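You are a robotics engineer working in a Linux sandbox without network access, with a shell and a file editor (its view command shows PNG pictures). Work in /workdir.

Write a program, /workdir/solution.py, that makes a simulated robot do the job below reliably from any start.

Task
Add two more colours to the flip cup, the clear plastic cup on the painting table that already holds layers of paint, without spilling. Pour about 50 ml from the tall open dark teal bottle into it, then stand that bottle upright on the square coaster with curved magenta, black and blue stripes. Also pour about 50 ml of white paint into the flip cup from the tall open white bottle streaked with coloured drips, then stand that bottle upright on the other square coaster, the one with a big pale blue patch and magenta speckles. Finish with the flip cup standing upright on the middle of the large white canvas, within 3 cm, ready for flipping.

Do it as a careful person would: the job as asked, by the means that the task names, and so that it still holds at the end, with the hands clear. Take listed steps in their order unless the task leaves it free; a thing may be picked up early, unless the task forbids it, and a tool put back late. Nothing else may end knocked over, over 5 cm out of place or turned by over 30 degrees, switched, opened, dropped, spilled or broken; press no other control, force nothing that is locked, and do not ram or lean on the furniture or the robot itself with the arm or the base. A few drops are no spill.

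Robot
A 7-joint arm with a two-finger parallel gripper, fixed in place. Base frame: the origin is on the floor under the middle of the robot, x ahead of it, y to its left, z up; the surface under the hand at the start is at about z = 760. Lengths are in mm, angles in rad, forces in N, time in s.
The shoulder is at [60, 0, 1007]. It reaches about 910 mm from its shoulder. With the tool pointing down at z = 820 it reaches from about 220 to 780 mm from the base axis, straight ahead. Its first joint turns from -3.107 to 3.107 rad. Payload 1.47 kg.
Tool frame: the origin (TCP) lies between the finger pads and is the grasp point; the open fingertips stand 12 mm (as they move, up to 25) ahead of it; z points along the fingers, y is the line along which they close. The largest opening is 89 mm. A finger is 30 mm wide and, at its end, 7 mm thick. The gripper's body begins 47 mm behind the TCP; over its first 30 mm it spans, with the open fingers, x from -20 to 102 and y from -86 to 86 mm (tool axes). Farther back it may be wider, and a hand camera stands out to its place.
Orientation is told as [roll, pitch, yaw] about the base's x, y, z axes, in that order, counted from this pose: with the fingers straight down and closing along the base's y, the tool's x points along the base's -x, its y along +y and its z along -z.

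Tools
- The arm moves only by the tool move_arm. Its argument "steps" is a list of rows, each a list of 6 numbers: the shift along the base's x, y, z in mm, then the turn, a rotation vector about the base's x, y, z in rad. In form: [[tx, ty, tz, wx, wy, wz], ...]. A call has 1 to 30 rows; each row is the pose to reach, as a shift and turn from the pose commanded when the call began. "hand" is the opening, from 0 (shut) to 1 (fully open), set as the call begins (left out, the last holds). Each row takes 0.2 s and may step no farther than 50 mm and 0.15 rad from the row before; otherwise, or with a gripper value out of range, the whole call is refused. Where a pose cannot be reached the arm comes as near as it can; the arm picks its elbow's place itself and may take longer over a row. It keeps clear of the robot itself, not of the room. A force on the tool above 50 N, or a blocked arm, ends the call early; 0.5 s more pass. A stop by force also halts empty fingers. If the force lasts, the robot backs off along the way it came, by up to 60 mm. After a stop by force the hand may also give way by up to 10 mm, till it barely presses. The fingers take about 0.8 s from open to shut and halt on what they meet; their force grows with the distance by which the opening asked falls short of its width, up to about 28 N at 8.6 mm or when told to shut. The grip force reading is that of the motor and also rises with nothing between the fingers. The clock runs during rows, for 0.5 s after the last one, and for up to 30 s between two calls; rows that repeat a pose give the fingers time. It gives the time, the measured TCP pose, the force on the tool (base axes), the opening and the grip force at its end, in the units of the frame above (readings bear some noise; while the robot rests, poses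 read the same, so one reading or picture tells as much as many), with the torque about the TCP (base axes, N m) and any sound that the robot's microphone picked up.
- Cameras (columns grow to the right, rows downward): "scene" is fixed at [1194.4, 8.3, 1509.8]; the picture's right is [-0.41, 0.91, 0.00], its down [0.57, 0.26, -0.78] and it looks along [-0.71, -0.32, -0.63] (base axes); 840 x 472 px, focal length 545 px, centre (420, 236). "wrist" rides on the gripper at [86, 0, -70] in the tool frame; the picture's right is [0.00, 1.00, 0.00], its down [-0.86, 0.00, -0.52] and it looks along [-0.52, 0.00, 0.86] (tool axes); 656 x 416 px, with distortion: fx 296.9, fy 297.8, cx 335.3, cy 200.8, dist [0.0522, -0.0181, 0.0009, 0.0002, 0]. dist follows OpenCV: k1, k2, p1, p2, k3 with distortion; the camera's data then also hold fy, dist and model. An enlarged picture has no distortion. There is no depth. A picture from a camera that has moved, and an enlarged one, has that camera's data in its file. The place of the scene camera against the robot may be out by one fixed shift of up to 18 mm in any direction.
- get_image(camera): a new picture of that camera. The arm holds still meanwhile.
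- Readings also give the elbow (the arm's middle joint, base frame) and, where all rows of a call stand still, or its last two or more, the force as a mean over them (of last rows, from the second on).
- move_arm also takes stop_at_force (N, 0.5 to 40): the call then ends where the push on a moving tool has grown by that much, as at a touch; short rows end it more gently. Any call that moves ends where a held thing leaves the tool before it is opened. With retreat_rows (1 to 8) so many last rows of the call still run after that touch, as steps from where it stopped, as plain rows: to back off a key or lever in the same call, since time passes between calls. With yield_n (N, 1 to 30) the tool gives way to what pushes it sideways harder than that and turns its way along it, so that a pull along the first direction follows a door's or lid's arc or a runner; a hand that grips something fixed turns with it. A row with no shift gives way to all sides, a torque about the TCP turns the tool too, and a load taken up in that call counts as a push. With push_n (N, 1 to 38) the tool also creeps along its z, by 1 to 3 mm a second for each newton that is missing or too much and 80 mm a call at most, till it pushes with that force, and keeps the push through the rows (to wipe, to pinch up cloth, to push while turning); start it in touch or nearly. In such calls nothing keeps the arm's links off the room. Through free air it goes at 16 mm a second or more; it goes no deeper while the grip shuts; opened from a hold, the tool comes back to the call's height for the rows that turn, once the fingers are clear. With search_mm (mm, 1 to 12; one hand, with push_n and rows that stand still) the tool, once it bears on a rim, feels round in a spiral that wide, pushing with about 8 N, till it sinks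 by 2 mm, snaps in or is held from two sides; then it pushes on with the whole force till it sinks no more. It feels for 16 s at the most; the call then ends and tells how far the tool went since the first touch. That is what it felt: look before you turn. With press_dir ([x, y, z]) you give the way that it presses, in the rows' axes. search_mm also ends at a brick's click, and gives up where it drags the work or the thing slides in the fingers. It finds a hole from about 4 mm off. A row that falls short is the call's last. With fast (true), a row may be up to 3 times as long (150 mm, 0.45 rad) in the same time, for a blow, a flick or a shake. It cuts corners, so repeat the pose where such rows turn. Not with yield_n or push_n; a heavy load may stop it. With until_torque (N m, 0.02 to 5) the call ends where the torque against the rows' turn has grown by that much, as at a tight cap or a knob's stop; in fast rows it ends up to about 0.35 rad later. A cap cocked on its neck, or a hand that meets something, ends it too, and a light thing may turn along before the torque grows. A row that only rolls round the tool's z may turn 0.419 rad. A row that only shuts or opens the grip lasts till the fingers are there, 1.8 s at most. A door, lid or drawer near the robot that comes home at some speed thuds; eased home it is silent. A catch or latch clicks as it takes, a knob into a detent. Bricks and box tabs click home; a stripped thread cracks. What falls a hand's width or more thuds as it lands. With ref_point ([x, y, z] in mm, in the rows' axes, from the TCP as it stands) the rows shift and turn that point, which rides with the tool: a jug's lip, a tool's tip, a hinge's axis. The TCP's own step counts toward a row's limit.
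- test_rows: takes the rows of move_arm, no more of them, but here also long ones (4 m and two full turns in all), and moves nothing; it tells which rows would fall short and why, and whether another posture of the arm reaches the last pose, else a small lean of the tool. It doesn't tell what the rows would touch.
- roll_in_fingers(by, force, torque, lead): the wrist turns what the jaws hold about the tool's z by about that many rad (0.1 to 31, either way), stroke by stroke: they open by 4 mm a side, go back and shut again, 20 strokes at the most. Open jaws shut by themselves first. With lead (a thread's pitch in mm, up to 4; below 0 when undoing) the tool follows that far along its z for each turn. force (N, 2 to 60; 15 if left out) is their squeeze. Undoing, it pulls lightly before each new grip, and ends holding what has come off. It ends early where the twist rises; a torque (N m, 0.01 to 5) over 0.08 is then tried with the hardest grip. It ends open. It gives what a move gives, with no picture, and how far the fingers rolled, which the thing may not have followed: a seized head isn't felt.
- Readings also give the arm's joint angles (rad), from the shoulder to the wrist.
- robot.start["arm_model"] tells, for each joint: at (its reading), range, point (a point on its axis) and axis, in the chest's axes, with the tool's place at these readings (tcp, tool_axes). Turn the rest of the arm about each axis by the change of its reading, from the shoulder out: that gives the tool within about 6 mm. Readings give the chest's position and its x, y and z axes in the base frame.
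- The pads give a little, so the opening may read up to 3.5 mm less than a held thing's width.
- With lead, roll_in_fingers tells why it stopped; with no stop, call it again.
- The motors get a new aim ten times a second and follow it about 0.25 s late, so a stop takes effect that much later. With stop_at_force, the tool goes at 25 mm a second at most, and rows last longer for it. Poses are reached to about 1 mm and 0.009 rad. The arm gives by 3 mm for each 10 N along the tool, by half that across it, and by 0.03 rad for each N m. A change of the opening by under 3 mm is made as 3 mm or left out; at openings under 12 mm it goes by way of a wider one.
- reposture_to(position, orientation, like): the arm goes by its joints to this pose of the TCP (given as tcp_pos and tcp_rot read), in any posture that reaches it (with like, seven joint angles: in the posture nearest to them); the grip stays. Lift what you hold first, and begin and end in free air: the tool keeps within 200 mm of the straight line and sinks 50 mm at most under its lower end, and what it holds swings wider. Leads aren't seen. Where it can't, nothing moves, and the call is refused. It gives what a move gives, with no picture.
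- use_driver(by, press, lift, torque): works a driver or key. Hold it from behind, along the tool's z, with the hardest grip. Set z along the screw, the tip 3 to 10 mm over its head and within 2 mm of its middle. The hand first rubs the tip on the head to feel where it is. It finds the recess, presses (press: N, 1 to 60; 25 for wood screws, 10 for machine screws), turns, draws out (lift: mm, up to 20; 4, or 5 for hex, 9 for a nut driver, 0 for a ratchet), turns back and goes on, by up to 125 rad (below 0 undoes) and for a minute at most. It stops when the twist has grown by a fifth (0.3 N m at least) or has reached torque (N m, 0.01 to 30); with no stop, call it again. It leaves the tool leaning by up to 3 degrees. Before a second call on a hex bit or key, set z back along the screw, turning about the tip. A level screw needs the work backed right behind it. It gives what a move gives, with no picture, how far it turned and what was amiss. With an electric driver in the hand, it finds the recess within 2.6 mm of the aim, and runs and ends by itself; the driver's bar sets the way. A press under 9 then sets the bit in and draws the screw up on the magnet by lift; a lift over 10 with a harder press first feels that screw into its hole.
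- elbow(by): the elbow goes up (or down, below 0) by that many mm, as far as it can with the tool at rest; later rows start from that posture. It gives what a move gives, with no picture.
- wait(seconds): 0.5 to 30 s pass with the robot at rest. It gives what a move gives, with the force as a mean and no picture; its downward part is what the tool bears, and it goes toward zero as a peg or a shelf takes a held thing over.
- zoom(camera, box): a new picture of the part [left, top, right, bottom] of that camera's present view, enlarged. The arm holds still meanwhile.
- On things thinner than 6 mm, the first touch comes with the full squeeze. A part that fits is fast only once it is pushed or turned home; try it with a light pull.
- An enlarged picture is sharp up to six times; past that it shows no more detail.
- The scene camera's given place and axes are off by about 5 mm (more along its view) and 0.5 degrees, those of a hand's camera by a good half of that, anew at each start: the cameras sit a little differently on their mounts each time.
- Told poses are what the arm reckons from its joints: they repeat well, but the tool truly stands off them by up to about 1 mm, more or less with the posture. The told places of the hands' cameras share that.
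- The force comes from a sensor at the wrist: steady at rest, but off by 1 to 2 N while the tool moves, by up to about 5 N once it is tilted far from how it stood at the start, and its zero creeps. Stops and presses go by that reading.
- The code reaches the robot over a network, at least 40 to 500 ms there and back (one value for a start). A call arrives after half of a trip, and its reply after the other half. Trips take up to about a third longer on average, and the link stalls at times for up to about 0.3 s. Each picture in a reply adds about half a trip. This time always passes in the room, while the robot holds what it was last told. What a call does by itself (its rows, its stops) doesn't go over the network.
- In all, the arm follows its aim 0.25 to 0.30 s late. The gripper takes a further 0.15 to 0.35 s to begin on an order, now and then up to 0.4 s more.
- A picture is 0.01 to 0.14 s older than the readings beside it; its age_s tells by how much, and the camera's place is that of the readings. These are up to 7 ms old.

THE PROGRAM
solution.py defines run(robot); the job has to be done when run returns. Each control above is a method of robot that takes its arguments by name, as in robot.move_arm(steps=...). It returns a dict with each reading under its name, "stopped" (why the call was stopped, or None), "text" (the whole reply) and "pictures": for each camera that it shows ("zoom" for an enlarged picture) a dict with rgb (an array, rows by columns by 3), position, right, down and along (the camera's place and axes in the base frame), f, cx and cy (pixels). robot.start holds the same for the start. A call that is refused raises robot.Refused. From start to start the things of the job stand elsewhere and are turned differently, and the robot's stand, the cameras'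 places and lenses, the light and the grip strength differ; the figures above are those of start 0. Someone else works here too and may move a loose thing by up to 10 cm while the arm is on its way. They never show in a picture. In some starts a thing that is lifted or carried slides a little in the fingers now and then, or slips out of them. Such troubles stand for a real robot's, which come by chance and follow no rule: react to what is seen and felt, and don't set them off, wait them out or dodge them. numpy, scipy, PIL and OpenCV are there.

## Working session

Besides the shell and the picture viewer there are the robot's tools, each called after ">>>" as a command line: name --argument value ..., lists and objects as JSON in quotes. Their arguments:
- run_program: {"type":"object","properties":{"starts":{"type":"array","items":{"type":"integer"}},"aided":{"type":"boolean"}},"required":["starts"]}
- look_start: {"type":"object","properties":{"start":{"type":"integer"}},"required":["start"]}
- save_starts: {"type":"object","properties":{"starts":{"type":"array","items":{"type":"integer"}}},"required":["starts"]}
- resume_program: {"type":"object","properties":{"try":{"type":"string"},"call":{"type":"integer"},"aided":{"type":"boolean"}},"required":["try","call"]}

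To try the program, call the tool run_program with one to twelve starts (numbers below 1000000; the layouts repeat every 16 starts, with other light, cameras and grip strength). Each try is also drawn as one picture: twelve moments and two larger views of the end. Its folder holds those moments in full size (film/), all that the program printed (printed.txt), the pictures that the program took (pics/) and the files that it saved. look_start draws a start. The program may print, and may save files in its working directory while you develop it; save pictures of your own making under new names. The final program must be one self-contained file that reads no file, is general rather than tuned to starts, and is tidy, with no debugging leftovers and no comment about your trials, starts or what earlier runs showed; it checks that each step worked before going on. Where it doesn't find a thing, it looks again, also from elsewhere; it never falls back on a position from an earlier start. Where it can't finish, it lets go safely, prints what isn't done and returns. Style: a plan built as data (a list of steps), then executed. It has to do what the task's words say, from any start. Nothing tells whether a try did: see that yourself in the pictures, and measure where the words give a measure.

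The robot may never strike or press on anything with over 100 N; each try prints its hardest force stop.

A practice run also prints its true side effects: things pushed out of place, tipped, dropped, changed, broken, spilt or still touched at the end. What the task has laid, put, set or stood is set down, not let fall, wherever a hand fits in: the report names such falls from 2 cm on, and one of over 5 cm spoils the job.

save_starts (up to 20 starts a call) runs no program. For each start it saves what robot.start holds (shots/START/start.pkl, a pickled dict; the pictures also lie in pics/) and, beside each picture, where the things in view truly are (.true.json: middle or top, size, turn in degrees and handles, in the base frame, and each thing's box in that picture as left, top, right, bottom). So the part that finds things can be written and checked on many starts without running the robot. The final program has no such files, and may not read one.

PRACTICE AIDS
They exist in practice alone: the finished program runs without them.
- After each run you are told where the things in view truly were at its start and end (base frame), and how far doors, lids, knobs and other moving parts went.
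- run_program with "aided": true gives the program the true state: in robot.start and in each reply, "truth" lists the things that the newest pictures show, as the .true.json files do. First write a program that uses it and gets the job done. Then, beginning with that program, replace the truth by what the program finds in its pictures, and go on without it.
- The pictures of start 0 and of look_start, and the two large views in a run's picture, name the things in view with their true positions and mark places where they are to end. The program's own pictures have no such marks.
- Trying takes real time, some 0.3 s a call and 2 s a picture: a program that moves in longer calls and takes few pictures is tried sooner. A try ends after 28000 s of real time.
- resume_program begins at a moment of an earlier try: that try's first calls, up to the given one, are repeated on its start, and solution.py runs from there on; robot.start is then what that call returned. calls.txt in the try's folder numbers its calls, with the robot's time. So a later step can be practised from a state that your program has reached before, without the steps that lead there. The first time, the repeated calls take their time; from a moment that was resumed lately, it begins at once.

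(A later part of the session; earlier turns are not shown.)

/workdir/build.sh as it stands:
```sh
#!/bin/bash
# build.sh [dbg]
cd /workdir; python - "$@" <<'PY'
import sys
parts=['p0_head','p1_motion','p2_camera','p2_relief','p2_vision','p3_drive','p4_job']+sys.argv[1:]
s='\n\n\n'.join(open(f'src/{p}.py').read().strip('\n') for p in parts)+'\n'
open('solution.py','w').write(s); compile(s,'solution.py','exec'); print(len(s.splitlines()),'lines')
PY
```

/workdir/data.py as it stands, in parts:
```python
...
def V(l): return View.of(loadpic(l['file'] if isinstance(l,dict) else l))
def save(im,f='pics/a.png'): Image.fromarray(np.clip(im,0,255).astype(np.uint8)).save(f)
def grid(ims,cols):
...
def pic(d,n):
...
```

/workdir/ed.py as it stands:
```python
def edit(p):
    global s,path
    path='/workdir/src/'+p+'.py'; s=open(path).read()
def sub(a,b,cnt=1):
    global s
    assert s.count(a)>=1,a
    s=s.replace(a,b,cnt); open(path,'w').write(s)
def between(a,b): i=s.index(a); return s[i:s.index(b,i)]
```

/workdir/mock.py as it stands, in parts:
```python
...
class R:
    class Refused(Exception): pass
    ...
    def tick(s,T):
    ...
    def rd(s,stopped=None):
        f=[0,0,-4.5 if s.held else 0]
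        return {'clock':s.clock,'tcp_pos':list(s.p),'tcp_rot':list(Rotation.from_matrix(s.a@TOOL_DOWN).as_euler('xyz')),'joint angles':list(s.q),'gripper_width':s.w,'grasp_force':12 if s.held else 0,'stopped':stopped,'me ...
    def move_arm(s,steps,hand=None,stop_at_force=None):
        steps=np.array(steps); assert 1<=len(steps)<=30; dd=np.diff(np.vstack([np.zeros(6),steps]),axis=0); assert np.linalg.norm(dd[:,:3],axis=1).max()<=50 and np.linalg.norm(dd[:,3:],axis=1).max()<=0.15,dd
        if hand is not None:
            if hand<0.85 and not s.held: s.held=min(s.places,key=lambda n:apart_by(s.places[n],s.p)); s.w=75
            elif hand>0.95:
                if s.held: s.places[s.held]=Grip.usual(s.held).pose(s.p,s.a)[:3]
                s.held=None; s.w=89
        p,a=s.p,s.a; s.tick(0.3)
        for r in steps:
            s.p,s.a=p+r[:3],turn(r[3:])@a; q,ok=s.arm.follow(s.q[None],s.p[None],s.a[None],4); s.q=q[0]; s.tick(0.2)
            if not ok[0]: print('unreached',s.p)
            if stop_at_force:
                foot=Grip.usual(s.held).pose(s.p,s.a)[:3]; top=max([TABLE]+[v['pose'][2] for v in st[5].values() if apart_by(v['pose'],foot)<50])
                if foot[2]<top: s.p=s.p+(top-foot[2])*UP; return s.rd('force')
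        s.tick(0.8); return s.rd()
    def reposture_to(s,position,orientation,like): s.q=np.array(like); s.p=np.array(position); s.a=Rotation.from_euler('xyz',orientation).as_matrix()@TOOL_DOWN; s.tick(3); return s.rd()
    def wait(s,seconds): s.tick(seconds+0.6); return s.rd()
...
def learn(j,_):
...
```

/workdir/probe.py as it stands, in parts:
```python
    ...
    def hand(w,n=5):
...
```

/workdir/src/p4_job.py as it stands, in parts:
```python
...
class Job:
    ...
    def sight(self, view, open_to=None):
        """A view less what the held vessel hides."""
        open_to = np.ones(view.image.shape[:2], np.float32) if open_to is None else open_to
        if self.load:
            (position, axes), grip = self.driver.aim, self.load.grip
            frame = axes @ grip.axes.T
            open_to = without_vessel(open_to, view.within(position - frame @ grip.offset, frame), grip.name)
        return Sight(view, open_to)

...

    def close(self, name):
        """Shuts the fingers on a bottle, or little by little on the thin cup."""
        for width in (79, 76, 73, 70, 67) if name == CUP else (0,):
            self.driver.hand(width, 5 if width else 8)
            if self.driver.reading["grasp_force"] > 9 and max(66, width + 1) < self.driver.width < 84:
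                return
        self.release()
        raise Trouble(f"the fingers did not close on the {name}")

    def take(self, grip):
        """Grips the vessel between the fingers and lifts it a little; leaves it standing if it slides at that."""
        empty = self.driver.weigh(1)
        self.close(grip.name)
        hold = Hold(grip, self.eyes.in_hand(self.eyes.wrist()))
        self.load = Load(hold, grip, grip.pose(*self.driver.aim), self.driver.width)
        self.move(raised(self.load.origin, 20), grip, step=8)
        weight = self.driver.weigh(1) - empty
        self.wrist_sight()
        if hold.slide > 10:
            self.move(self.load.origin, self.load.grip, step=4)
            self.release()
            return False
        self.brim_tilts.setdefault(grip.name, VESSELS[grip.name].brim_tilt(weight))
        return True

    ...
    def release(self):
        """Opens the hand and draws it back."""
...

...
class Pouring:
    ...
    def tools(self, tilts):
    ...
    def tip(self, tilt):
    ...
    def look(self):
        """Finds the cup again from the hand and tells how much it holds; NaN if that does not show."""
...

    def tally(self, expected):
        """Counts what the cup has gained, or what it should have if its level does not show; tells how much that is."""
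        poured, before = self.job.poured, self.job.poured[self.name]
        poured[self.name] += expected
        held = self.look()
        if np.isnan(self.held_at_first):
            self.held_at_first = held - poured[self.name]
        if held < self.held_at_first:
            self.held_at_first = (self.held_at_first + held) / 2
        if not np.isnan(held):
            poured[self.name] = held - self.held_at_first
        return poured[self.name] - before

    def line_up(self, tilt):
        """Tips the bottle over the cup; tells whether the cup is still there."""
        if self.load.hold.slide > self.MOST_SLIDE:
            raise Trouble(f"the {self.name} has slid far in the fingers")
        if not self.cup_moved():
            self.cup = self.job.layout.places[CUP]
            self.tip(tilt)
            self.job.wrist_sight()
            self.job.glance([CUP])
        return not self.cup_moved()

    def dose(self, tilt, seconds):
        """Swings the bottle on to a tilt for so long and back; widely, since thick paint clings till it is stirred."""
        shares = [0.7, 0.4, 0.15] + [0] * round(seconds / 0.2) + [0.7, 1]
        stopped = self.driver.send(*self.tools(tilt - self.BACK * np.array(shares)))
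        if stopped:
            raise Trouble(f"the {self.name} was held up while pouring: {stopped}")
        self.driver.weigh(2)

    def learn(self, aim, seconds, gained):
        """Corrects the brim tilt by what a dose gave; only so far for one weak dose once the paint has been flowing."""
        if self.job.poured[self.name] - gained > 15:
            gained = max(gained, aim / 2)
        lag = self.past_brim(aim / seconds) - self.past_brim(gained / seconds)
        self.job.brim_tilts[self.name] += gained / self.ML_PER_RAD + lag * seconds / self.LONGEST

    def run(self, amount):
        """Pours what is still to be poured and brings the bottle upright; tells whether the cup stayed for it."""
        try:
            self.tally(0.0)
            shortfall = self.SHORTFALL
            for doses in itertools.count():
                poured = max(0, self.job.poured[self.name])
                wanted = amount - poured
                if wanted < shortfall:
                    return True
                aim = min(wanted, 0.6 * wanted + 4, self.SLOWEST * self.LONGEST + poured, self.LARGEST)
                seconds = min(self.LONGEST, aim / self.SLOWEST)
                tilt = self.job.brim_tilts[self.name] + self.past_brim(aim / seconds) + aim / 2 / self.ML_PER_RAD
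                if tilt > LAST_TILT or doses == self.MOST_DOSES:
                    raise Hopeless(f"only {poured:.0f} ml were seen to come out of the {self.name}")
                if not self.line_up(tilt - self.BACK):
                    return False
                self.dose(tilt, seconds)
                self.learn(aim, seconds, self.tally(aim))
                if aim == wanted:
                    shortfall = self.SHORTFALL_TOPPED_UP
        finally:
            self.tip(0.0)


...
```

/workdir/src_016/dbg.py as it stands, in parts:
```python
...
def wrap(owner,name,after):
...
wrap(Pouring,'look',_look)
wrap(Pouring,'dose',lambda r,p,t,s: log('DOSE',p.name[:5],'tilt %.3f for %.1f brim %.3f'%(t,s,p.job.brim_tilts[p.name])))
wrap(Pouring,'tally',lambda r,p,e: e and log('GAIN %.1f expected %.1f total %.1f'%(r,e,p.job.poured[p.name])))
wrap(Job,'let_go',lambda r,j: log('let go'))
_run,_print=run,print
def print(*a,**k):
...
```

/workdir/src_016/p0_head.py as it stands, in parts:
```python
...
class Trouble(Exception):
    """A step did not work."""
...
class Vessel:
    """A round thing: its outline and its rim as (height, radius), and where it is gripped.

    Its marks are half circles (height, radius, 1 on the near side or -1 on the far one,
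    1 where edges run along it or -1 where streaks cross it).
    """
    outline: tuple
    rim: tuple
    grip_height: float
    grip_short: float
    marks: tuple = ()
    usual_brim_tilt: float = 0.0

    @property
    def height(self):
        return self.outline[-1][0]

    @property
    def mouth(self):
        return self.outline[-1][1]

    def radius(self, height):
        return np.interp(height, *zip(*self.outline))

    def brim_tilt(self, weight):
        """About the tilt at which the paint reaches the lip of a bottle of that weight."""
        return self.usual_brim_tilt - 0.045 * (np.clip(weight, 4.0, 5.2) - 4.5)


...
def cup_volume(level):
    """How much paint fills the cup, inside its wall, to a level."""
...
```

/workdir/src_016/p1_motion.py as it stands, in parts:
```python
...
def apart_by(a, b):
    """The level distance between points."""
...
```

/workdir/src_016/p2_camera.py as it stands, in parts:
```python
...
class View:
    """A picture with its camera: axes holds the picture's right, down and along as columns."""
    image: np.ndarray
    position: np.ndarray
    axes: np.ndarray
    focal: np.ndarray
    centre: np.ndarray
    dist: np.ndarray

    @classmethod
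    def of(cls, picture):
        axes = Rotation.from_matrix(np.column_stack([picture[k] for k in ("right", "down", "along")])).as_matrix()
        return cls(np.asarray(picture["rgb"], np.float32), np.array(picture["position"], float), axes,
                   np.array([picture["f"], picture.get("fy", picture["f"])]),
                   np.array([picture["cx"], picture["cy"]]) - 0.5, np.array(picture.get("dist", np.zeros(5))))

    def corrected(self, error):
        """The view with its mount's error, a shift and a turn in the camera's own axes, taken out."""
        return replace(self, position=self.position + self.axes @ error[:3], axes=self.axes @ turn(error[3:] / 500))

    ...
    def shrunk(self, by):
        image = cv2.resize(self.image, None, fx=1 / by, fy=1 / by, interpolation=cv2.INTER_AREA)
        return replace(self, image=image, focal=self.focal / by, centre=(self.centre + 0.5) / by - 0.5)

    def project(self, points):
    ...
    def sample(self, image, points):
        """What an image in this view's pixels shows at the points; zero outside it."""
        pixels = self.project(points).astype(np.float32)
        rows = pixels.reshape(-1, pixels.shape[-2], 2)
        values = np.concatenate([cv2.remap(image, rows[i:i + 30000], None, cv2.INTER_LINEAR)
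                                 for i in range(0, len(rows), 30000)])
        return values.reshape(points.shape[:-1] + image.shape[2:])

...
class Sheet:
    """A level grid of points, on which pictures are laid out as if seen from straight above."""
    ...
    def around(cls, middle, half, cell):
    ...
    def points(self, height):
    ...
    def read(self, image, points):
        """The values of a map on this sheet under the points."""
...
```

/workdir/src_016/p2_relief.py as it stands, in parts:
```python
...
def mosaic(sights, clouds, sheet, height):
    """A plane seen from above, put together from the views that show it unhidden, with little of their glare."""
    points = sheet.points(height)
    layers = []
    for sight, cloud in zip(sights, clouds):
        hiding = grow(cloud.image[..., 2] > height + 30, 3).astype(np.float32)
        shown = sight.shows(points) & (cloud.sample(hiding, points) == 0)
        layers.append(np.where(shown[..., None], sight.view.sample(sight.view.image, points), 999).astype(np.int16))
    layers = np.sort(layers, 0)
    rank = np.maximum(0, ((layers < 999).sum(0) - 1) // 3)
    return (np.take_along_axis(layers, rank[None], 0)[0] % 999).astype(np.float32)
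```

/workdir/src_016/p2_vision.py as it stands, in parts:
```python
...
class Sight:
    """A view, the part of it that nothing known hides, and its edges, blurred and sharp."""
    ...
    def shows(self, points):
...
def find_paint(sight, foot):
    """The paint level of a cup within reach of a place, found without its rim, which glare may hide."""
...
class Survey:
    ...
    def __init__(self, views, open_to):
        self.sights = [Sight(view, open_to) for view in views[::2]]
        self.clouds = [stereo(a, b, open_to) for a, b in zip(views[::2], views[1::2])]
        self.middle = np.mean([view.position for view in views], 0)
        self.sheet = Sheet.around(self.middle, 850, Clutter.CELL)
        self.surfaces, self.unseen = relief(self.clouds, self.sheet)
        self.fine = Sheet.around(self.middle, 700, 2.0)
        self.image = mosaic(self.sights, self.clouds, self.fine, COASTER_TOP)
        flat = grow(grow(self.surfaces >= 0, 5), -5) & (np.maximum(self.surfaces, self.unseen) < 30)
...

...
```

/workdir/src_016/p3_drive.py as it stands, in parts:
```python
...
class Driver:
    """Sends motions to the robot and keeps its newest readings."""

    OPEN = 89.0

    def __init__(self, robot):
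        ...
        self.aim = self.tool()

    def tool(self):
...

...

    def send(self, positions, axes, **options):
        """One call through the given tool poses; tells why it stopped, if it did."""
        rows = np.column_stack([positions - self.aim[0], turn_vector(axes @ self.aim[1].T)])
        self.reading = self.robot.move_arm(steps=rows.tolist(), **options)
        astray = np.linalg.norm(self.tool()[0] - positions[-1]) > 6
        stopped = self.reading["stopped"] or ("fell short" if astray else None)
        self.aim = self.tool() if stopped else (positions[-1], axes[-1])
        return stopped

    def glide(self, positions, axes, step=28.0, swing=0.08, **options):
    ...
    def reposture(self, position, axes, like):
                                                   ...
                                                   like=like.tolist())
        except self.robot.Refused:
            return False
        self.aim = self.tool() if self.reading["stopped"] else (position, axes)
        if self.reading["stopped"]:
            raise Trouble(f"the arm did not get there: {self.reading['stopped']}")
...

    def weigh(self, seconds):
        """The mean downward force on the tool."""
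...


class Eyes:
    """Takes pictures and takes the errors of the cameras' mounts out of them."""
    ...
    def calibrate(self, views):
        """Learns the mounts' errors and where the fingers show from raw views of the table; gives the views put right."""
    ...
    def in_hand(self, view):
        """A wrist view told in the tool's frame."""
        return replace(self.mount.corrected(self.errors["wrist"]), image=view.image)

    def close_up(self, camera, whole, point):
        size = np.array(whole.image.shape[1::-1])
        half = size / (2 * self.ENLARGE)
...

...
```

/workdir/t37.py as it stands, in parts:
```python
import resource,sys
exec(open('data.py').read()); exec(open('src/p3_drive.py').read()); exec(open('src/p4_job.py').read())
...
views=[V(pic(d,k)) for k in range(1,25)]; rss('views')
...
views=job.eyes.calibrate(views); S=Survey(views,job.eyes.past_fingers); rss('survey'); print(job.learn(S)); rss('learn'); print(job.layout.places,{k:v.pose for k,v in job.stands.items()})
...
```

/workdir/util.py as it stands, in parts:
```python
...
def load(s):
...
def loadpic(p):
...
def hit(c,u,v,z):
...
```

```bash
cd /workdir; grep -n "image=" src/p*.py; cat > /tmp/e1.py <<'EOF'
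exec(open('/workdir/ed.py').read())
edit('p2_camera')
sub("    image: np.ndarray\n    position","    pixels: np.ndarray\n    position")
sub('cls(np.asarray(picture["rgb"], np.float32), np.array','cls(np.asarray(picture["rgb"]), np.array')
sub('''    def corrected(self, error):''','''    @property
    def image(self):
        return np.asarray(self.pixels, np.float32)

    def corrected(self, error):''')
sub("replace(self, image=image, focal","replace(self, pixels=image, focal")
sub(between("        pixels = self.project(points).astype(np.float32)","        return values.reshape"),
'''        rows, count = points.reshape(-1, points.shape[-2], 3), max(1, 30000 // points.shape[-2])
        spots = (self.project(rows[i:i + count]).astype(np.float32) for i in range(0, len(rows), count))
        values = np.concatenate([cv2.remap(image, part, None, cv2.INTER_LINEAR) for part in spots])
''')
edit('p2_relief')
sub('''    layers = []
    for sight, cloud in zip(sights, clouds):''','''    layers = np.empty((len(sights), *points.shape), np.int16)
    for layer, sight, cloud in zip(layers, sights, clouds):''')
sub("        layers.append(np.where(shown[..., None], sight.view.sample(sight.view.image, points), 999).astype(np.int16))\n    layers = np.sort(layers, 0)\n    rank = np.maximum(0, ((layers < 999).sum(0) - 1) // 3)",
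"        layer[:] = np.where(shown[..., None], sight.view.sample(sight.view.image, points), 999)\n    layers.sort(0)\n    rank = np.maximum(0, ((layers < 999).sum(0, np.int8) - 1) // 3)")
edit('p3_drive')
sub("image=view.image)","pixels=view.pixels)")
sub("whole.image.shape[1::-1]","whole.pixels.shape[1::-1]")
edit('p4_job')
sub("np.ones(view.image.shape[:2], np.float32)","np.ones(view.pixels.shape[:2], np.float32)")
sub(between("    def close(self, name):","    def take(self, grip):"),
'''    def close(self, name):
        """Shuts the fingers on a bottle. The thin cup cracks in a hard grip, so for it they are only ever asked
        to shut a little further than they stand, which bounds their force."""
        self.driver.hand(79 if name == CUP else 0, 8)
        for _ in range(8 if name == CUP else 0):
            if self.driver.squeeze > 9.3 or self.driver.width < 70:
                break
            self.driver.hand(self.driver.width - 3.5, 5)
        if self.driver.squeeze < 7.5 or not 68 < self.driver.width < 84:
            self.release()
            raise Trouble(f"the fingers did not close on the {name}")

''')
edit('p3_drive')
sub('''    def send(self, positions''','''    @property
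    def squeeze(self):
        return self.reading["grasp_force"]

    def send(self, positions''')
edit('p2_vision')
sub("np.ones(view.image.shape[:2], np.float32)","np.ones(view.pixels.shape[:2], np.float32)")
EOF
python /tmp/e1.py; grep -n "rgb" util.py; ./build.sh; (timeout 300 python t37.py runs/016_start76 > /tmp/t76.txt 2>&1 &) ; timeout 200 python t37.py runs/016_start81; cat /tmp/t76.txt
```

```text
src/p2_camera.py:31:        return replace(self, image=image, focal=self.focal / by, centre=(self.centre + 0.5) / by - 0.5)
src/p3_drive.py:109:        return replace(self.mount.corrected(self.errors["wrist"]), image=view.image)
12:    j['rgb']=np.array(Image.open(p).convert('RGB'))
1806 lines
start peak 102 MB now 101 2s
views peak 120 MB now 120 2s
mount_errors peak 200 MB now 180 9s
relief peak 347 MB now 283 21s
mosaic peak 347 MB now 283 24s
survey peak 347 MB now 287 24s
find_vessel peak 347 MB now 287 25s
find_vessel peak 347 MB now 287 26s
find_vessel peak 347 MB now 311 32s
find_coasters peak 347 MB now 311 38s
mosaic peak 347 MB now 311 38s
mosaic peak 347 MB now 311 38s
find_canvas peak 347 MB now 311 38s
[]
learn peak 347 MB now 311 39s
{'teal bottle': array([149.97, 298.63, 760.  ]), 'white bottle': array([332.87, 328.13, 760.  ]), 'flip cup': array([281.37, 625.98, 760.  ])} {'speckled coaster': array([190.92, 797.68, 767.  ,   0.12]), 'striped coaster': array([138.92, 577.43, 767.  ,   0.5 ]), 'canvas': array([650.52, 497.51, 840.16,   0.  ])}
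['pick flip cup', 'stand flip cup -> clear spot']
room peak 347 MB now 312 55s
plan peak 347 MB now 313 89s
start peak 102 MB now 101 2s
views peak 120 MB now 121 2s
mount_errors peak 200 MB now 182 9s
relief peak 341 MB now 276 20s
mosaic peak 341 MB now 279 24s
survey peak 341 MB now 279 24s
find_vessel peak 341 MB now 279 25s
find_vessel peak 341 MB now 279 26s
find_vessel peak 341 MB now 292 32s
find_coasters peak 341 MB now 292 38s
mosaic peak 341 MB now 292 38s
mosaic peak 341 MB now 292 39s
find_canvas peak 341 MB now 292 39s
[]
learn peak 341 MB now 292 40s
{'teal bottle': array([171.42, 297.96, 760.  ]), 'white bottle': array([279.42, 328.96, 760.  ]), 'flip cup': array([196.87, 528.71, 760.  ])} {'speckled coaster': array([129.62, 699.16, 767.  ,   0.5 ]), 'striped coaster': array([ 55.87, 439.41, 767.  ,   0.05]), 'canvas': array([595.57, 499.58, 838.36,   0.  ])}
[]
room peak 341 MB now 293 41s
```

```bash
cd /workdir; for s in 75 80 82; do echo == $s; grep -v "^done" runs/016_start$s/printed.txt | cut -c1-400; grep -n -v -E "move_arm$|get_image$|zoom$|wait$|reposture_to$" runs/016_start$s/calls.txt; done; cat t38.py
```

```text
== 75
the flip cup has gained 46 ml from the teal bottle
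failed: pour 50 ml from white bottle -> flip cup: the arm did not get there: fell short
the flip cup has gained 51 ml from the white bottle
== 80
the flip cup has gained 56 ml from the teal bottle
failed: pour 50 ml from white bottle -> flip cup: the controller broke the call off; the robot may have moved
the flip cup has gained 52 ml from the white bottle
== 82
the flip cup has gained 50 ml from the teal bottle
failed: pour 50 ml from white bottle -> flip cup: the controller broke the call off; the robot may have moved
the flip cup has gained 48 ml from the white bottle
exec(open('data.py').read())
def at(d,call):
    n=sum(l.split()[3] in('get_image','zoom') for l in open(d+'/calls.txt') if l[0].isdigit() and int(l.split()[0])<=call); return n
if __name__=='__main__':
    d='runs/016_start81'; a=at(d,74); b=at(d,280); ims=[V(pic(d,k)).image[:416] for k in (a,a+1,a+2,b,b+1,b+2)]
    save(cv2.resize(grid(ims,3),None,fx=.75,fy=.75,interpolation=cv2.INTER_AREA),'pics/f5.png')
```

```bash
cd /workdir; for s in 80 82 75; do echo == $s; cat runs/016_start$s/printed.txt | head -14 | tail -6; awk '{printf "%s:%s:%s ", $1,$2,substr($4,1,4)}' runs/016_start$s/calls.txt | cut -d' ' -f165-290 | fold -w 220; echo; done; ls runs/016_start80 runs/016_start80/film | head -40
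```

```text
== 80
done: survey
done: make room
done: pick white bottle
the flip cup has gained 52 ml from the white bottle
done: pour 50 ml from white bottle -> flip cup
done: stand white bottle -> speckled coaster
165:332.7:get_ 166:333.2:get_ 167:333.7:zoom 168:334.4:zoom 169:348.0:move 170:350.9:move 171:354.6:wait 172:354.7:get_ 173:355.2:zoom 174:359.0:move 175:359.1:get_ 176:359.6:zoom 177:372.6:move 178:378.9:move 179:382.6:
move 180:383.8:move 181:386.3:move 182:388.2:move 183:390.3:move 184:392.9:move 185:395.2:repo 186:395.4:get_ 187:397.2:move 188:397.3:get_ 189:399.3:repo 190:401.0:repo 191:401.1:get_ 192:402.9:move 193:403.1:get_ 194:4
05.1:repo 195:406.9:repo 196:407.0:get_ 197:408.8:move 198:408.9:get_ 199:410.9:repo 200:412.4:repo 201:412.5:get_ 202:414.3:move 203:414.4:get_ 204:416.6:repo 205:418.4:repo 206:418.5:get_ 207:420.3:move 208:420.5:get_ 
209:422.8:repo 210:424.9:repo 211:425.0:get_ 212:426.8:move 213:426.9:get_ 214:428.7:repo 215:428.9:get_ 216:430.6:move 217:430.8:get_ 218:432.6:repo 219:434.4:repo 220:434.5:get_ 221:436.3:move 222:436.4:get_ 223:438.3:
repo 224:439.9:repo 225:440.1:get_ 226:441.9:move 227:442.0:get_ 228:444.4:repo 229:444.6:get_ 230:446.4:move 231:446.5:get_ 232:448.5:repo 233:450.1:repo 234:450.3:get_ 235:452.1:move 236:452.2:get_ 237:454.7:repo 238:4
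54.9:get_ 239:456.7:move 240:456.8:get_ 241:479.8:zoom 242:480.3:zoom 243:480.8:zoom 244:504.2:repo 245:505.9:repo 246:508.4:move 247:508.6:get_ 248:510.9:move 249:511.1:get_ 250:513.4:move 251:513.5:get_ 252:515.6:move 
253:515.7:get_ 254:518.5:move 255:520.2:wait 256:523.1:move 257:523.2:get_ 258:525.2:move 259:526.8:wait 260:527.0:get_ 261:527.5:get_ 262:527.8:zoom 263:528.4:zoom 264:551.4:move 265:554.3:move 266:558.0:wait 267:558.1:
get_ 268:558.5:zoom 269:562.4:move 270:562.6:get_ 271:563.0:zoom 272:570.8:move 273:573.5:wait 274:577.0:move 275:580.6:wait 276:580.7:get_ 277:581.2:zoom 278:585.0:move 279:585.1:get_ 280:585.5:zoom 281:593.5:move 282:5
96.1:wait 283:599.6:move 284:603.3:wait 285:603.4:get_ 286:603.9:zoom 287:607.8:move 288:607.9:get_ 289:608.4:zoom 290:616.5:move

== 82
done: survey
done: make room
done: pick white bottle
the flip cup has gained 48 ml from the white bottle
done: pour 50 ml from white bottle -> flip cup
done: stand white bottle -> speckled coaster
165:317.1:zoom 166:328.5:move 167:331.3:move 168:334.9:wait 169:335.0:get_ 170:335.4:zoom 171:339.1:move 172:339.1:get_ 173:339.5:zoom 174:352.3:move 175:358.1:move 176:361.8:move 177:362.9:move 178:365.3:move 179:367.1:
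move 180:369.3:move 181:371.8:move 182:374.2:repo 183:374.3:get_ 184:376.0:move 185:376.1:get_ 186:378.0:repo 187:379.7:repo 188:379.8:get_ 189:381.5:move 190:381.5:get_ 191:383.4:repo 192:385.0:repo 193:385.1:get_ 194:3
86.8:move 195:386.9:get_ 196:388.6:repo 197:390.2:repo 198:390.2:get_ 199:391.9:move 200:392.0:get_ 201:394.4:repo 202:394.5:get_ 203:396.1:move 204:396.2:get_ 205:397.7:repo 206:397.8:get_ 207:399.5:move 208:399.6:get_ 
209:401.4:repo 210:403.1:repo 211:403.1:get_ 212:404.8:move 213:404.9:get_ 214:406.7:repo 215:408.2:repo 216:408.3:get_ 217:410.0:move 218:410.0:get_ 219:412.5:repo 220:412.5:get_ 221:414.2:move 222:414.3:get_ 223:416.4:
repo 224:416.5:get_ 225:418.2:move 226:418.3:get_ 227:420.1:repo 228:421.6:repo 229:421.7:get_ 230:423.4:move 231:423.4:get_ 232:425.7:repo 233:425.8:get_ 234:427.5:move 235:427.5:get_ 236:452.6:zoom 237:453.0:zoom 238:4
53.5:zoom 239:461.4:repo 240:462.9:repo 241:465.4:move 242:465.4:get_ 243:467.6:move 244:467.6:get_ 245:469.8:move 246:469.9:get_ 247:471.8:move 248:471.9:get_ 249:474.6:move 250:476.1:wait 251:478.8:move 252:478.8:get_ 
253:480.7:move 254:482.3:wait 255:482.4:get_ 256:482.7:get_ 257:483.0:zoom 258:483.4:zoom 259:494.3:move 260:497.3:move 261:500.9:wait 262:500.9:get_ 263:501.2:zoom 264:505.0:move 265:505.1:get_ 266:505.4:zoom 267:513.2:
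move 268:515.8:wait 269:519.2:move 270:522.8:wait 271:522.9:get_ 272:523.2:zoom 273:527.0:move 274:527.1:get_ 275:527.4:zoom 276:535.0:move 277:537.6:wait 278:541.0:move 279:544.6:wait 280:544.6:get_ 281:545.1:zoom 282:5
48.8:move 283:548.9:get_ 284:549.3:zoom 285:557.5:move 286:560.1:wait 287:563.5:move 288:567.1:wait 289:567.1:get_ 290:567.6:zoom

== 75
done: pick white bottle
failed: pour 50 ml from white bottle -> flip cup: the arm did not get there: fell short
done: survey
done: make room
done: pick white bottle
the flip cup has gained 51 ml from the white bottle
165:358.6:zoom 166:361.9:move 167:362.2:get_ 168:362.9:zoom 169:363.7:zoom 170:365.9:zoom 171:374.5:move 172:374.8:get_ 173:375.4:zoom 174:379.7:move 175:380.0:get_ 176:380.7:zoom 177:385.0:move 178:388.8:move 179:390.2:
move 180:392.8:move 181:394.9:move 182:395.1:get_ 183:397.5:move 184:397.9:get_ 185:398.8:zoom 186:405.4:move 187:405.6:zoom 188:406.4:zoom 189:407.2:zoom 190:429.1:repo 191:431.2:repo 192:433.3:repo 193:435.4:repo 194:4
38.1:move 195:438.4:get_ 196:440.8:move 197:441.1:get_ 198:443.6:move 199:443.9:get_ 200:446.1:move 201:446.4:get_ 202:449.4:move 203:451.2:wait 204:454.3:move 205:454.5:get_ 206:456.7:move 207:458.5:wait 208:458.8:get_ 
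209:459.5:get_ 210:460.2:zoom 211:461.0:zoom 212:473.8:move 213:477.0:move 214:480.8:wait 215:481.1:get_ 216:481.8:zoom 217:485.9:move 218:486.2:get_ 219:486.8:zoom 220:494.8:move 221:497.6:wait 222:501.2:move 223:505.0:
wait 224:505.3:get_ 225:506.0:zoom 226:510.0:move 227:510.3:get_ 228:511.0:zoom 229:524.2:move 230:530.8:move 231:534.0:move 232:535.3:move 233:538.0:move 234:540.0:move 235:542.2:move 236:544.9:move 237:547.3:repo 238:5
47.5:get_ 239:549.5:move 240:549.8:get_ 241:552.0:repo 242:553.9:repo 243:554.1:get_ 244:556.1:move 245:556.4:get_ 246:559.1:repo 247:559.4:get_ 248:561.4:move 249:561.6:get_ 250:564.0:repo 251:565.9:repo 252:566.2:get_ 
253:568.1:move 254:568.4:get_ 255:570.9:repo 256:571.2:get_ 257:573.2:move 258:573.5:get_ 259:575.6:repo 260:575.9:get_ 261:577.9:move 262:578.1:get_ 263:580.8:repo 264:584.0:repo 265:584.3:get_ 266:586.2:move 267:586.5:
get_ 268:589.9:repo 269:590.1:get_ 270:592.1:move 271:592.4:get_ 272:594.6:repo 273:596.4:repo 274:596.6:get_ 275:598.6:move 276:599.0:get_ 277:601.0:repo 278:602.8:repo 279:603.1:get_ 280:605.1:move 281:605.4:get_ 282:6
07.5:repo 283:609.3:repo 284:609.6:get_ 285:611.5:move 286:611.8:get_ 287:614.5:repo 288:614.8:get_ 289:616.9:move 290:617.2:get_

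runs/016_start80:
calls.txt
film
film.png
pics
printed.txt
solution.py

runs/016_start80/film:
00_0s.png
01_25s.png
02_48s.png
03_106s.png
04_136s.png
05_177s.png
06_228s.png
07_306s.png
08_388s.png
09_551s.png
10_686s.png
11_832s.png
```

```bash
cd /workdir; cat > t39.py <<'EOF'
import sys
exec(open('data.py').read()); exec(open('src/p3_drive.py').read())
def at(d,call): return sum(l.split()[3] in('get_image','zoom') for l in open(d+'/calls.txt') if l[0].isdigit() and int(l.split()[0])<=call)
d=sys.argv[1]; n=int(d.split('start')[1])%16; start=pickle.load(open(f'shots/{n}/start.pkl','rb'))
start['pictures']['scene']=loadpic(f'{d}/pics/000_scene.png')
class R: pass
R.start=start; e=Eyes(R,Driver(R).tool()); e.calibrate([V(pic(d,k)) for k in range(1,25)])
L=[l.split() for l in open(d+'/calls.txt') if l[0].isdigit()]
for i in range(2,len(L)):
    if [l[3] for l in L[i-2:i+1]]==['wait','get_image','zoom']:
        v=V(pic(d,at(d,int(L[i][0])))).corrected(e.errors['wrist']); c=v.hit(UP,TABLE+85); foot=np.append(c[:2],TABLE); s=Sight(v)
        sc,lv,f=find_paint(s,foot); print(d[-2:],L[i][0],L[i][1],'%.2f %.1f ml'%(sc,cup_volume(lv)),f,flush=True)
EOF
(timeout 150 python t39.py runs/016_start80 > /tmp/a80.txt 2>&1 &); timeout 150 python t39.py runs/016_start82; cat /tmp/a80.txt; ls -l --time-style=full-iso runs/016_start80/pics | awk '{print $7,$9}' | sed -n '10p;100p;200p;300p'
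```

```text
82 83 146.7 0.20 168.4 ml [445.31 539.69 760.  ]
82 92 168.3 0.18 153.1 ml [449.68 535.96 760.  ]
82 101 190.0 0.19 166.5 ml [446.7  537.17 760.  ]
82 110 211.6 0.22 119.6 ml [453.64 534.35 760.  ]
82 119 232.4 0.22 149.7 ml [449.97 535.71 760.  ]
82 170 335.4 0.12 241.3 ml [ 69.4  443.31 760.  ]
82 263 501.2 0.05 174.9 ml [101.08 449.42 760.  ]
82 272 523.2 0.04 268.6 ml [ 84.03 442.03 760.  ]
82 281 545.1 0.04 184.2 ml [ 95.   449.67 760.  ]
82 290 567.6 0.06 226.0 ml [ 82.74 438.8  760.  ]
80 86 142.8 0.07 145.7 ml [ 303.22 -280.    760.  ]
80 95 164.8 0.08 199.7 ml [ 296.05 -327.21  760.  ]
80 104 187.2 0.09 222.2 ml [ 292.79 -321.8   760.  ]
80 113 209.4 0.10 245.6 ml [ 294.76 -318.95  760.  ]
80 122 232.0 0.09 206.6 ml [ 294.51 -320.93  760.  ]
80 173 355.2 0.10 348.7 ml [483.35 -77.85 760.  ]
80 268 558.5 0.10 345.8 ml [482.33 -74.92 760.  ]
80 277 581.2 0.10 315.9 ml [482.2  -70.36 760.  ]
80 286 603.9 0.10 318.3 ml [480.06 -70.21 760.  ]
00:00:00.000000000 009_wrist.json
00:00:00.000000000 130_zoom.json
00:00:00.000000000 262_wrist.json
00:00:00.000000000 372_zoom.json
```

```bash
cd /workdir; cat > t40.py <<'EOF'
exec(open('data.py').read())
def at(d,call): return sum(l.split()[3] in('get_image','zoom') for l in open(d+'/calls.txt') if l[0].isdigit() and int(l.split()[0])<=call)
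ims=[]
for s,cs in ((80,(173,268,277)),(82,(170,263,272)),(75,(216,225,316))):
    d=f'runs/016_start{s}'
    if s==75:
        L=[l.split() for l in open(d+'/calls.txt') if l[0].isdigit()]; c=[int(L[i][0]) for i in range(2,len(L)) if [l[3] for l in L[i-2:i+1]]==['wait','get_image','zoom']]; print(c); cs=(216,225,[x for x in c if x>240][0])
    for c in cs:
        im=V(pic(d,at(d,c))).image; ims.append(cv2.resize(im,(500,317),interpolation=cv2.INTER_AREA))
save(grid(ims,3),'pics/f6.png')
EOF
python t40.py
```

```text
[138, 147, 156, 165, 216, 225, 318, 327, 336]
```

View /workdir/pics/f6.png

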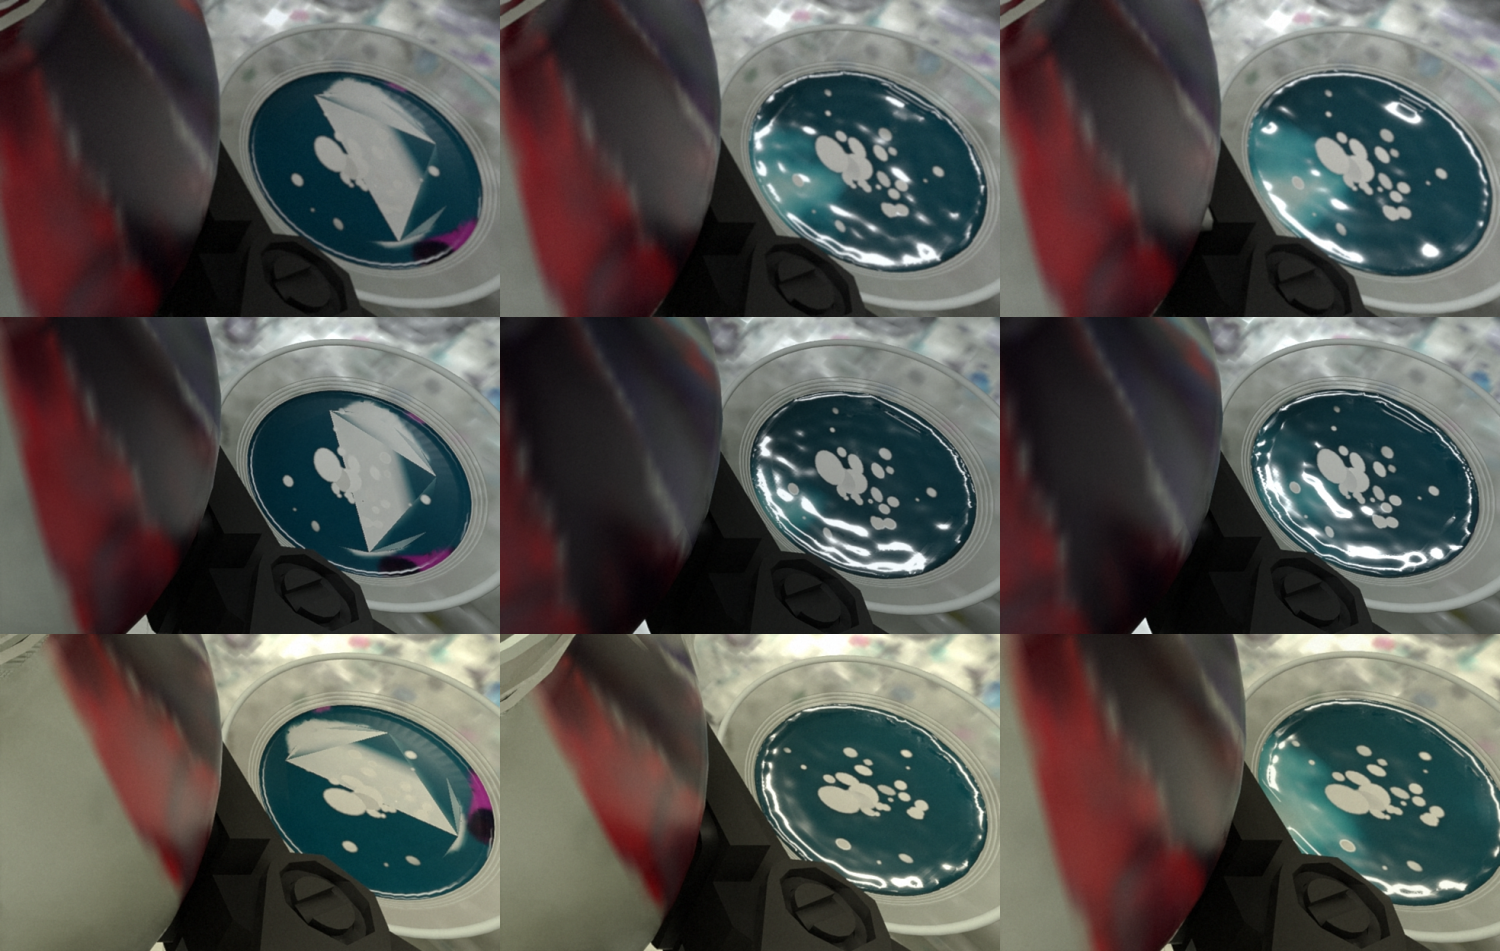

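```bash
cd /workdir; cat > /tmp/e2.py <<'EOF'
exec(open('/workdir/ed.py').read())
edit('p2_camera')
sub('cls(np.asarray(picture["rgb"]), np.array','cls(np.array(picture["rgb"]), np.array')
edit('p2_vision')
sub('''        self.sights = [Sight(view, open_to) for view in views[::2]]
        self.clouds =''','''        self.clouds =''')
sub('''        self.fine = Sheet.around(self.middle, 700, 2.0)
''','''        self.sights = [Sight(view, open_to) for view in views[::2]]
        self.fine = Sheet.around(self.middle, 700, 2.0)
''')
edit('p3_drive')
sub("    OPEN = 89.0\n",'    OPEN, BROKEN_OFF = 89.0, "the call was broken off"\n')
sub('''        self.reading = self.robot.move_arm(steps=rows.tolist(), **options)
''','''        try:
            self.reading = self.robot.move_arm(steps=rows.tolist(), **options)
        except self.robot.Refused:
            self.settle()
            return self.BROKEN_OFF
''')
sub('''        except self.robot.Refused:
            return False
''','''        except self.robot.Refused:
            self.settle()
            return False
''')
sub('''    def weigh(self, seconds):''','''    def settle(self):
        """Reads anew where the arm is, since a refused call may have moved it part of the way."""
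        self.weigh(0.5)
        self.aim = self.tool()

    def weigh(self, seconds):''')
edit('p4_job')
sub(between("    def tally(self, expected):","    def line_up"),
'''    def tally(self):
        """Corrects the count of what has been poured by the level in the cup, if that shows."""
        held, poured = self.look(), self.job.poured
        if np.isnan(self.held_at_first):
            self.held_at_first = held - poured[self.name]
        if held < self.held_at_first:
            self.held_at_first = (self.held_at_first + held) / 2
        if not np.isnan(held):
            poured[self.name] = held - self.held_at_first

''')
sub(between("    def dose(self, tilt, seconds):","    def learn(self, aim"),
'''    def swing(self, tilt, seconds):
        """Swings the bottle on to a tilt for so long and back; widely, since thick paint clings till it is stirred.
        Tells why it was stopped, if it was."""
        shares = [0.7, 0.4, 0.15] + [0] * round(seconds / 0.2) + [0.7, 1]
        stopped = self.driver.send(*self.tools(tilt - self.BACK * np.array(shares)))
        if stopped:
            self.tip(tilt - self.BACK)
        self.driver.weigh(2)
        return stopped

    def dose(self, aim, tilt, seconds):
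        """Pours a dose, which counts as given in full till the cup shows what it gave."""
        before = self.job.poured[self.name]
        self.job.poured[self.name] += aim
        stopped = self.swing(tilt, seconds)
        self.tally()
        gained = self.job.poured[self.name] - before
        self.learn(aim, seconds, max(gained, aim) if stopped else gained)
        if stopped and stopped != Driver.BROKEN_OFF:
            raise Trouble(f"the {self.name} was held up while pouring: {stopped}")

''')
sub("self.tally(0.0)","self.tally()")
sub('''                self.dose(tilt, seconds)
                self.learn(aim, seconds, self.tally(aim))
''','''                self.dose(aim, tilt, seconds)
''')
edit('dbg')
sub("wrap(Pouring,'dose'","wrap(Pouring,'swing'")
sub(between("wrap(Pouring,'tally'","wrap(Job,'let_go'"),"wrap(Pouring,'learn',lambda r,p,e,s,g: log('GAIN %.1f expected %.1f total %.1f'%(g,e,p.job.poured[p.name])))\n")
path='/workdir/mock.py'; s=open(path).read()
sub('''        s.tick(0.8); return s.rd()
''','''        s.tick(0.8); return s.rd()
''')
sub('''            if not ok[0]: print('unreached',s.p)
''','''            if not ok[0]: print('unreached',s.p)
            if s.held==WHITE and len(steps)>20 and not np.abs(steps[-1]).max()>0.01 and not hasattr(s,'broke') and np.array_equal(r,steps[-3]) and s.out[WHITE]>3: s.broke=1; raise s.Refused('broke off')
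''')
sub("if hand<0.85 and not s.held: s.held=min(s.places,key=lambda n:apart_by(s.places[n],s.p)); s.w=75","if hand<0.85: s.held=s.held or min(s.places,key=lambda n:apart_by(s.places[n],s.p)); s.w=(hand*89*2.6+76*2.2)/4.8+.7 if s.held==CUP else 78; s.F=2.2*(76.7-s.w)+2 if s.held==CUP else 28\n            elif hand<0.95: s.w=hand*89")
sub("'grasp_force':12 if s.held else 0","'grasp_force':s.F if s.held else 0")
EOF
python /tmp/e2.py; grep -c "repo" runs/016_start8*/calls.txt; ./build.sh dbg; (timeout 100 python t37.py runs/016_start76 > /tmp/t76.txt 2>&1 &) ; timeout 400 python mock.py runs/013_start50 "Coaster.follow=lambda s,x:None;Canvas.follow=lambda s,x:None;Hold.measure=lambda s,v:s.grip"; grep -c "## done" /tmp/mock/log.txt; grep -E "closed|GAIN|REFUSED|DOSE|failed" /tmp/mock/log.txt; grep peak /tmp/t76.txt | tail -12
```

```text
runs/016_start80/calls.txt:56
runs/016_start81/calls.txt:32
runs/016_start82/calls.txt:49
runs/016_start83/calls.txt:26
1897 lines
the flip cup has gained 50 ml from the teal bottle
the flip cup has gained 50 ml from the white bottle
poured {'teal ': 50, 'white': 50} clock 446.7999999999932
{'teal bottle': np.float64(50.099870423825344), 'white bottle': np.float64(49.96905466091087), 'flip cup': 0} {'teal bottle': array([ 83.62, 529.26, 767.  ]), 'white bottle': array([151.87, 828.01, 767.  ]), 'flip cup': array([595.24, 498.97, 837.6 ])} 446.7999999999932
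13
 113.5 p031 closed 78 28 [0, 0, -4.5]
 142.2 p040 DOSE teal  tilt 1.545 for 4.6 brim 1.500
 149.5 p042 GAIN 3.8 expected 11.5 total 3.8
 162.7 p044 DOSE teal  tilt 1.572 for 4.6 brim 1.520
 170.2 p046 GAIN 14.3 expected 15.3 total 18.1
 183.4 p048 DOSE teal  tilt 1.594 for 4.6 brim 1.529
 190.9 p050 GAIN 23.1 expected 23.1 total 41.1
 203.1 p052 DOSE teal  tilt 1.585 for 3.5 brim 1.540
 210.6 p054 GAIN 9.0 expected 8.9 total 50.1
 264.8 p072 closed 78 28 [0, 0, -4.5]
 284.0 p081 REFUSED move_arm broke off
 291.7 p081 DOSE white tilt 1.605 for 4.6 brim 1.560
 299.2 p083 GAIN 11.5 expected 11.5 total 9.3
 312.4 p085 DOSE white tilt 1.628 for 4.6 brim 1.566
 319.9 p087 GAIN 28.4 expected 20.8 total 37.7
 333.1 p089 DOSE white tilt 1.616 for 4.6 brim 1.570
 340.6 p091 GAIN 12.3 expected 11.4 total 50.0
 405.1 p110 closed 73.43247615620145 9.188552456356826 [0, 0, -4.5]
relief peak 290 MB now 233 19s
mosaic peak 315 MB now 282 23s
survey peak 315 MB now 287 24s
find_vessel peak 315 MB now 288 24s
find_vessel peak 315 MB now 288 26s
find_vessel peak 315 MB now 301 32s
find_coasters peak 315 MB now 301 38s
mosaic peak 315 MB now 301 38s
mosaic peak 315 MB now 301 38s
find_canvas peak 315 MB now 301 38s
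learn peak 329 MB now 301 39s
room peak 329 MB now 166 41s
/workdir/mock.py:15: RuntimeWarning: invalid value encountered in arccos
  t=np.arccos((s.a@Grip.usual(s.held).axes.T)[2,2])
```

```bash
cd /workdir; grep -h REFUSED runs/01[345]*/log.txt | cut -c13-150 | sort | uniq -c | sort -rn | head; grep -n "def transit" -A32 src/p1_motion.py
```

```text
      1 REFUSED reposture_to it found no way there; nothing moved
322:    def transit(self, start, end):
323-        """Postures on a roomy way by the joints from one posture high over the table to another."""
324-        fewest = int(np.abs(end - start).max() / 1.2) + 1
325-        for pieces, worst in ((fewest, 4.0), (fewest + 1, 8.0), (fewest + 2, np.inf)):
326-            parts = np.linspace(0, 1, pieces + 1)[:, None, None]
327-            bends = self.rng.normal(0, 1, (300, 7)) * self.rng.uniform(0, 0.5, (300, 1))
328-            ways = start + parts * (end - start) + np.sin(np.pi * parts) * bends
329-            cost = self.aloft_cost(legs(ways, (6,) * pieces).reshape(-1, 7)).reshape(300, -1)
330-            cost = cost.mean(1) + cost.max(1) + np.linalg.norm(bends, axis=1)
331-            if cost.min() < worst:
332-                return ways[1:, cost.argmin()]
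333-        raise Trouble("no clear way was found over the table")
334-
335-    def hubs(self, poses, grip):
336-        """The poses raised till the tool is high over the table, and shifted at random toward or from the robot."""
337-        position = grip.tool(poses)[0]
338-        hubs = raised(poses, HUB_HEIGHT - position[:, 2])
339-        hubs[:, :3] += heading(bearing(position - self.arm.shoulder)) * self.rng.uniform(-170, 90, (len(poses), 1))
340-        return hubs
341-
342-    def rise(self, q, position, axes):
343-        """A place high over the table to which the empty hand can be taken as it is turned, else where it is."""
344-        grip, poses = Grip("", np.zeros(3), axes), upright(position, np.zeros(100))
345-        hubs = self.hubs(poses, grip)
346-        options = Options(np.tile(q, (100, 1)), poses, apart_by(hubs, poses) / 100, {"hub": hubs[:, :3]})
347-        options = self.track(options, legs([poses, hubs], (4,)), grip, self.aloft.known or self.aloft, False)
348-        options.cost += 3 * np.minimum(10, self.aloft_cost(options.q))
349-        return options.choice()["hub"] if np.isfinite(options.cost).any() else position
350-
351-    def spread(self, options):
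352-        options = options.best(40)
353-        return options[self.rng.integers(len(options), size=self.effort)]
354-
```

```bash
cd /workdir; cat > solution.py <<'EOF'
import numpy as np
def run(robot):
    d=np.array([13.,2,0]); d/=np.linalg.norm(d)
    def hand(w,n=5):
        r=robot.move_arm(steps=[[0]*6]*n,hand=w/89); print('%.1f: %.1f %.1fN %s'%(w,r['gripper_width'],r['grasp_force'],'CRACK' if 'crack' in r['text'] else ''),end=' | '); return r
    for shift in (3,-3,-3):
        robot.move_arm(steps=[[*d*shift,0,0,0]])
        e=robot.wait(seconds=1)['mean force'][2]
        r=hand(79,8)
        for _ in range(8):
            if r['grasp_force']>9.3 or r['gripper_width']<70: break
            r=hand(r['gripper_width']-3.5)
        robot.move_arm(steps=[[0,0,z,0,0,0] for z in (2,6,12,17,20)]); r=robot.wait(seconds=1); print('lift',e-r['mean force'][2],r['gripper_width'],r['grasp_force'])
        robot.move_arm(steps=[[0,0,-z,0,0,0] for z in (3,8,13,17,19,20)]); hand(89,7); print()
EOF
```

```text
(no output)
```

>>> resume_program --try "016_start81" --call 74

```text
start 81: the program ran to its end; ended at 190 s after 35 calls; force stops 0; side effects: flip cup broken; picture: runs/020_start81/film.png
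truly, at the start (base frame, mm): teal paint bottle middle [149.0, 298.0, 882.0], turned -78.0 degrees; flip cup middle [280.0, 626.0, 822.0], turned 161.0 degrees; magenta and black coaster middle [138.0, 577.0, 763.0], turned -152.0 degrees; white paint bottle middle [332.0, 329.0, 882.0], turned 180.0 degrees; pale blue and magenta coaster middle [188.0, 804.0, 763.0], turned -172.0 degrees; large canvas face top [650.0, 500.0, 839.0], turned 180.0 degrees; magenta paint bottle cap middle [50.0, 310.0, 925.0], turned 180.0 degrees
truly, at the end (base frame, mm): teal paint bottle middle [149.0, 298.0, 882.0], turned -78.0 degrees; flip cup middle [289.0, 627.0, 822.0], turned 159.0 degrees; magenta and black coaster middle [138.0, 577.0, 763.0], turned -152.0 degrees; white paint bottle middle [332.0, 329.0, 882.0], turned 180.0 degrees; pale blue and magenta coaster middle [188.0, 804.0, 763.0], turned -172.0 degrees; large canvas face top [650.0, 500.0, 839.0], turned 180.0 degrees; plastic riser middle [445.0, 661.0, 791.0], turned 180.0 degrees; white paint bottle cap middle [311.0, 425.0, 778.0], turned 135.0 degrees; orange stained stir stick middle [456.0, 732.0, 761.0], turned -175.0 degrees; grey paint bottle middle [446.0, 771.0, 861.0], turned 180.0 degrees; purple coated stir stick middle [50.0, 700.0, 761.0], turned -94.0 degrees; teal paint bottle cap middle [231.0, 396.0, 770.0], turned 180.0 degrees; clean stir stick middle [20.0, 704.0, 761.0], turned -91.0 degrees; grey paint bottle cap middle [446.0, 771.0, 978.0], turned 180.0 degrees; clean stir stick middle [-10.0, 708.0, 761.0], turned -88.0 degrees; plastic riser middle [418.0, 342.0, 791.0], turned 180.0 degrees
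79.0: 78.9 0.2N  | 75.4: 76.6 4.0N  | 73.1: 74.9 9.2N  | 71.4: 73.9 11.7N  | lift 2.92 73.9 11.9
89.0: 88.8 0.0N  | 
79.0: 78.9 0.1N  | 75.4: 78.5 0.0N  | 75.0: 75.6 0.8N  | 72.1: 74.9 0.9N  | 71.4: 80.9 0.0N CRACK | 77.4: 77.9 0.2N  | 74.4: 73.9 0.0N  | 70.4: 71.0 2.6N  | 67.5: 69.6 7.2N  | lift 2.5700000000000003 69.3 6.7
89.0: 88.8 0.0N  | 
79.0: 78.9 0.0N  | 75.4: 74.9 0.1N  | 71.4: 71.6 1.8N  | 68.1: 69.3 7.7N  | lift 2.42 69.3 6.3
89.0: 88.8 0.2N  |
```

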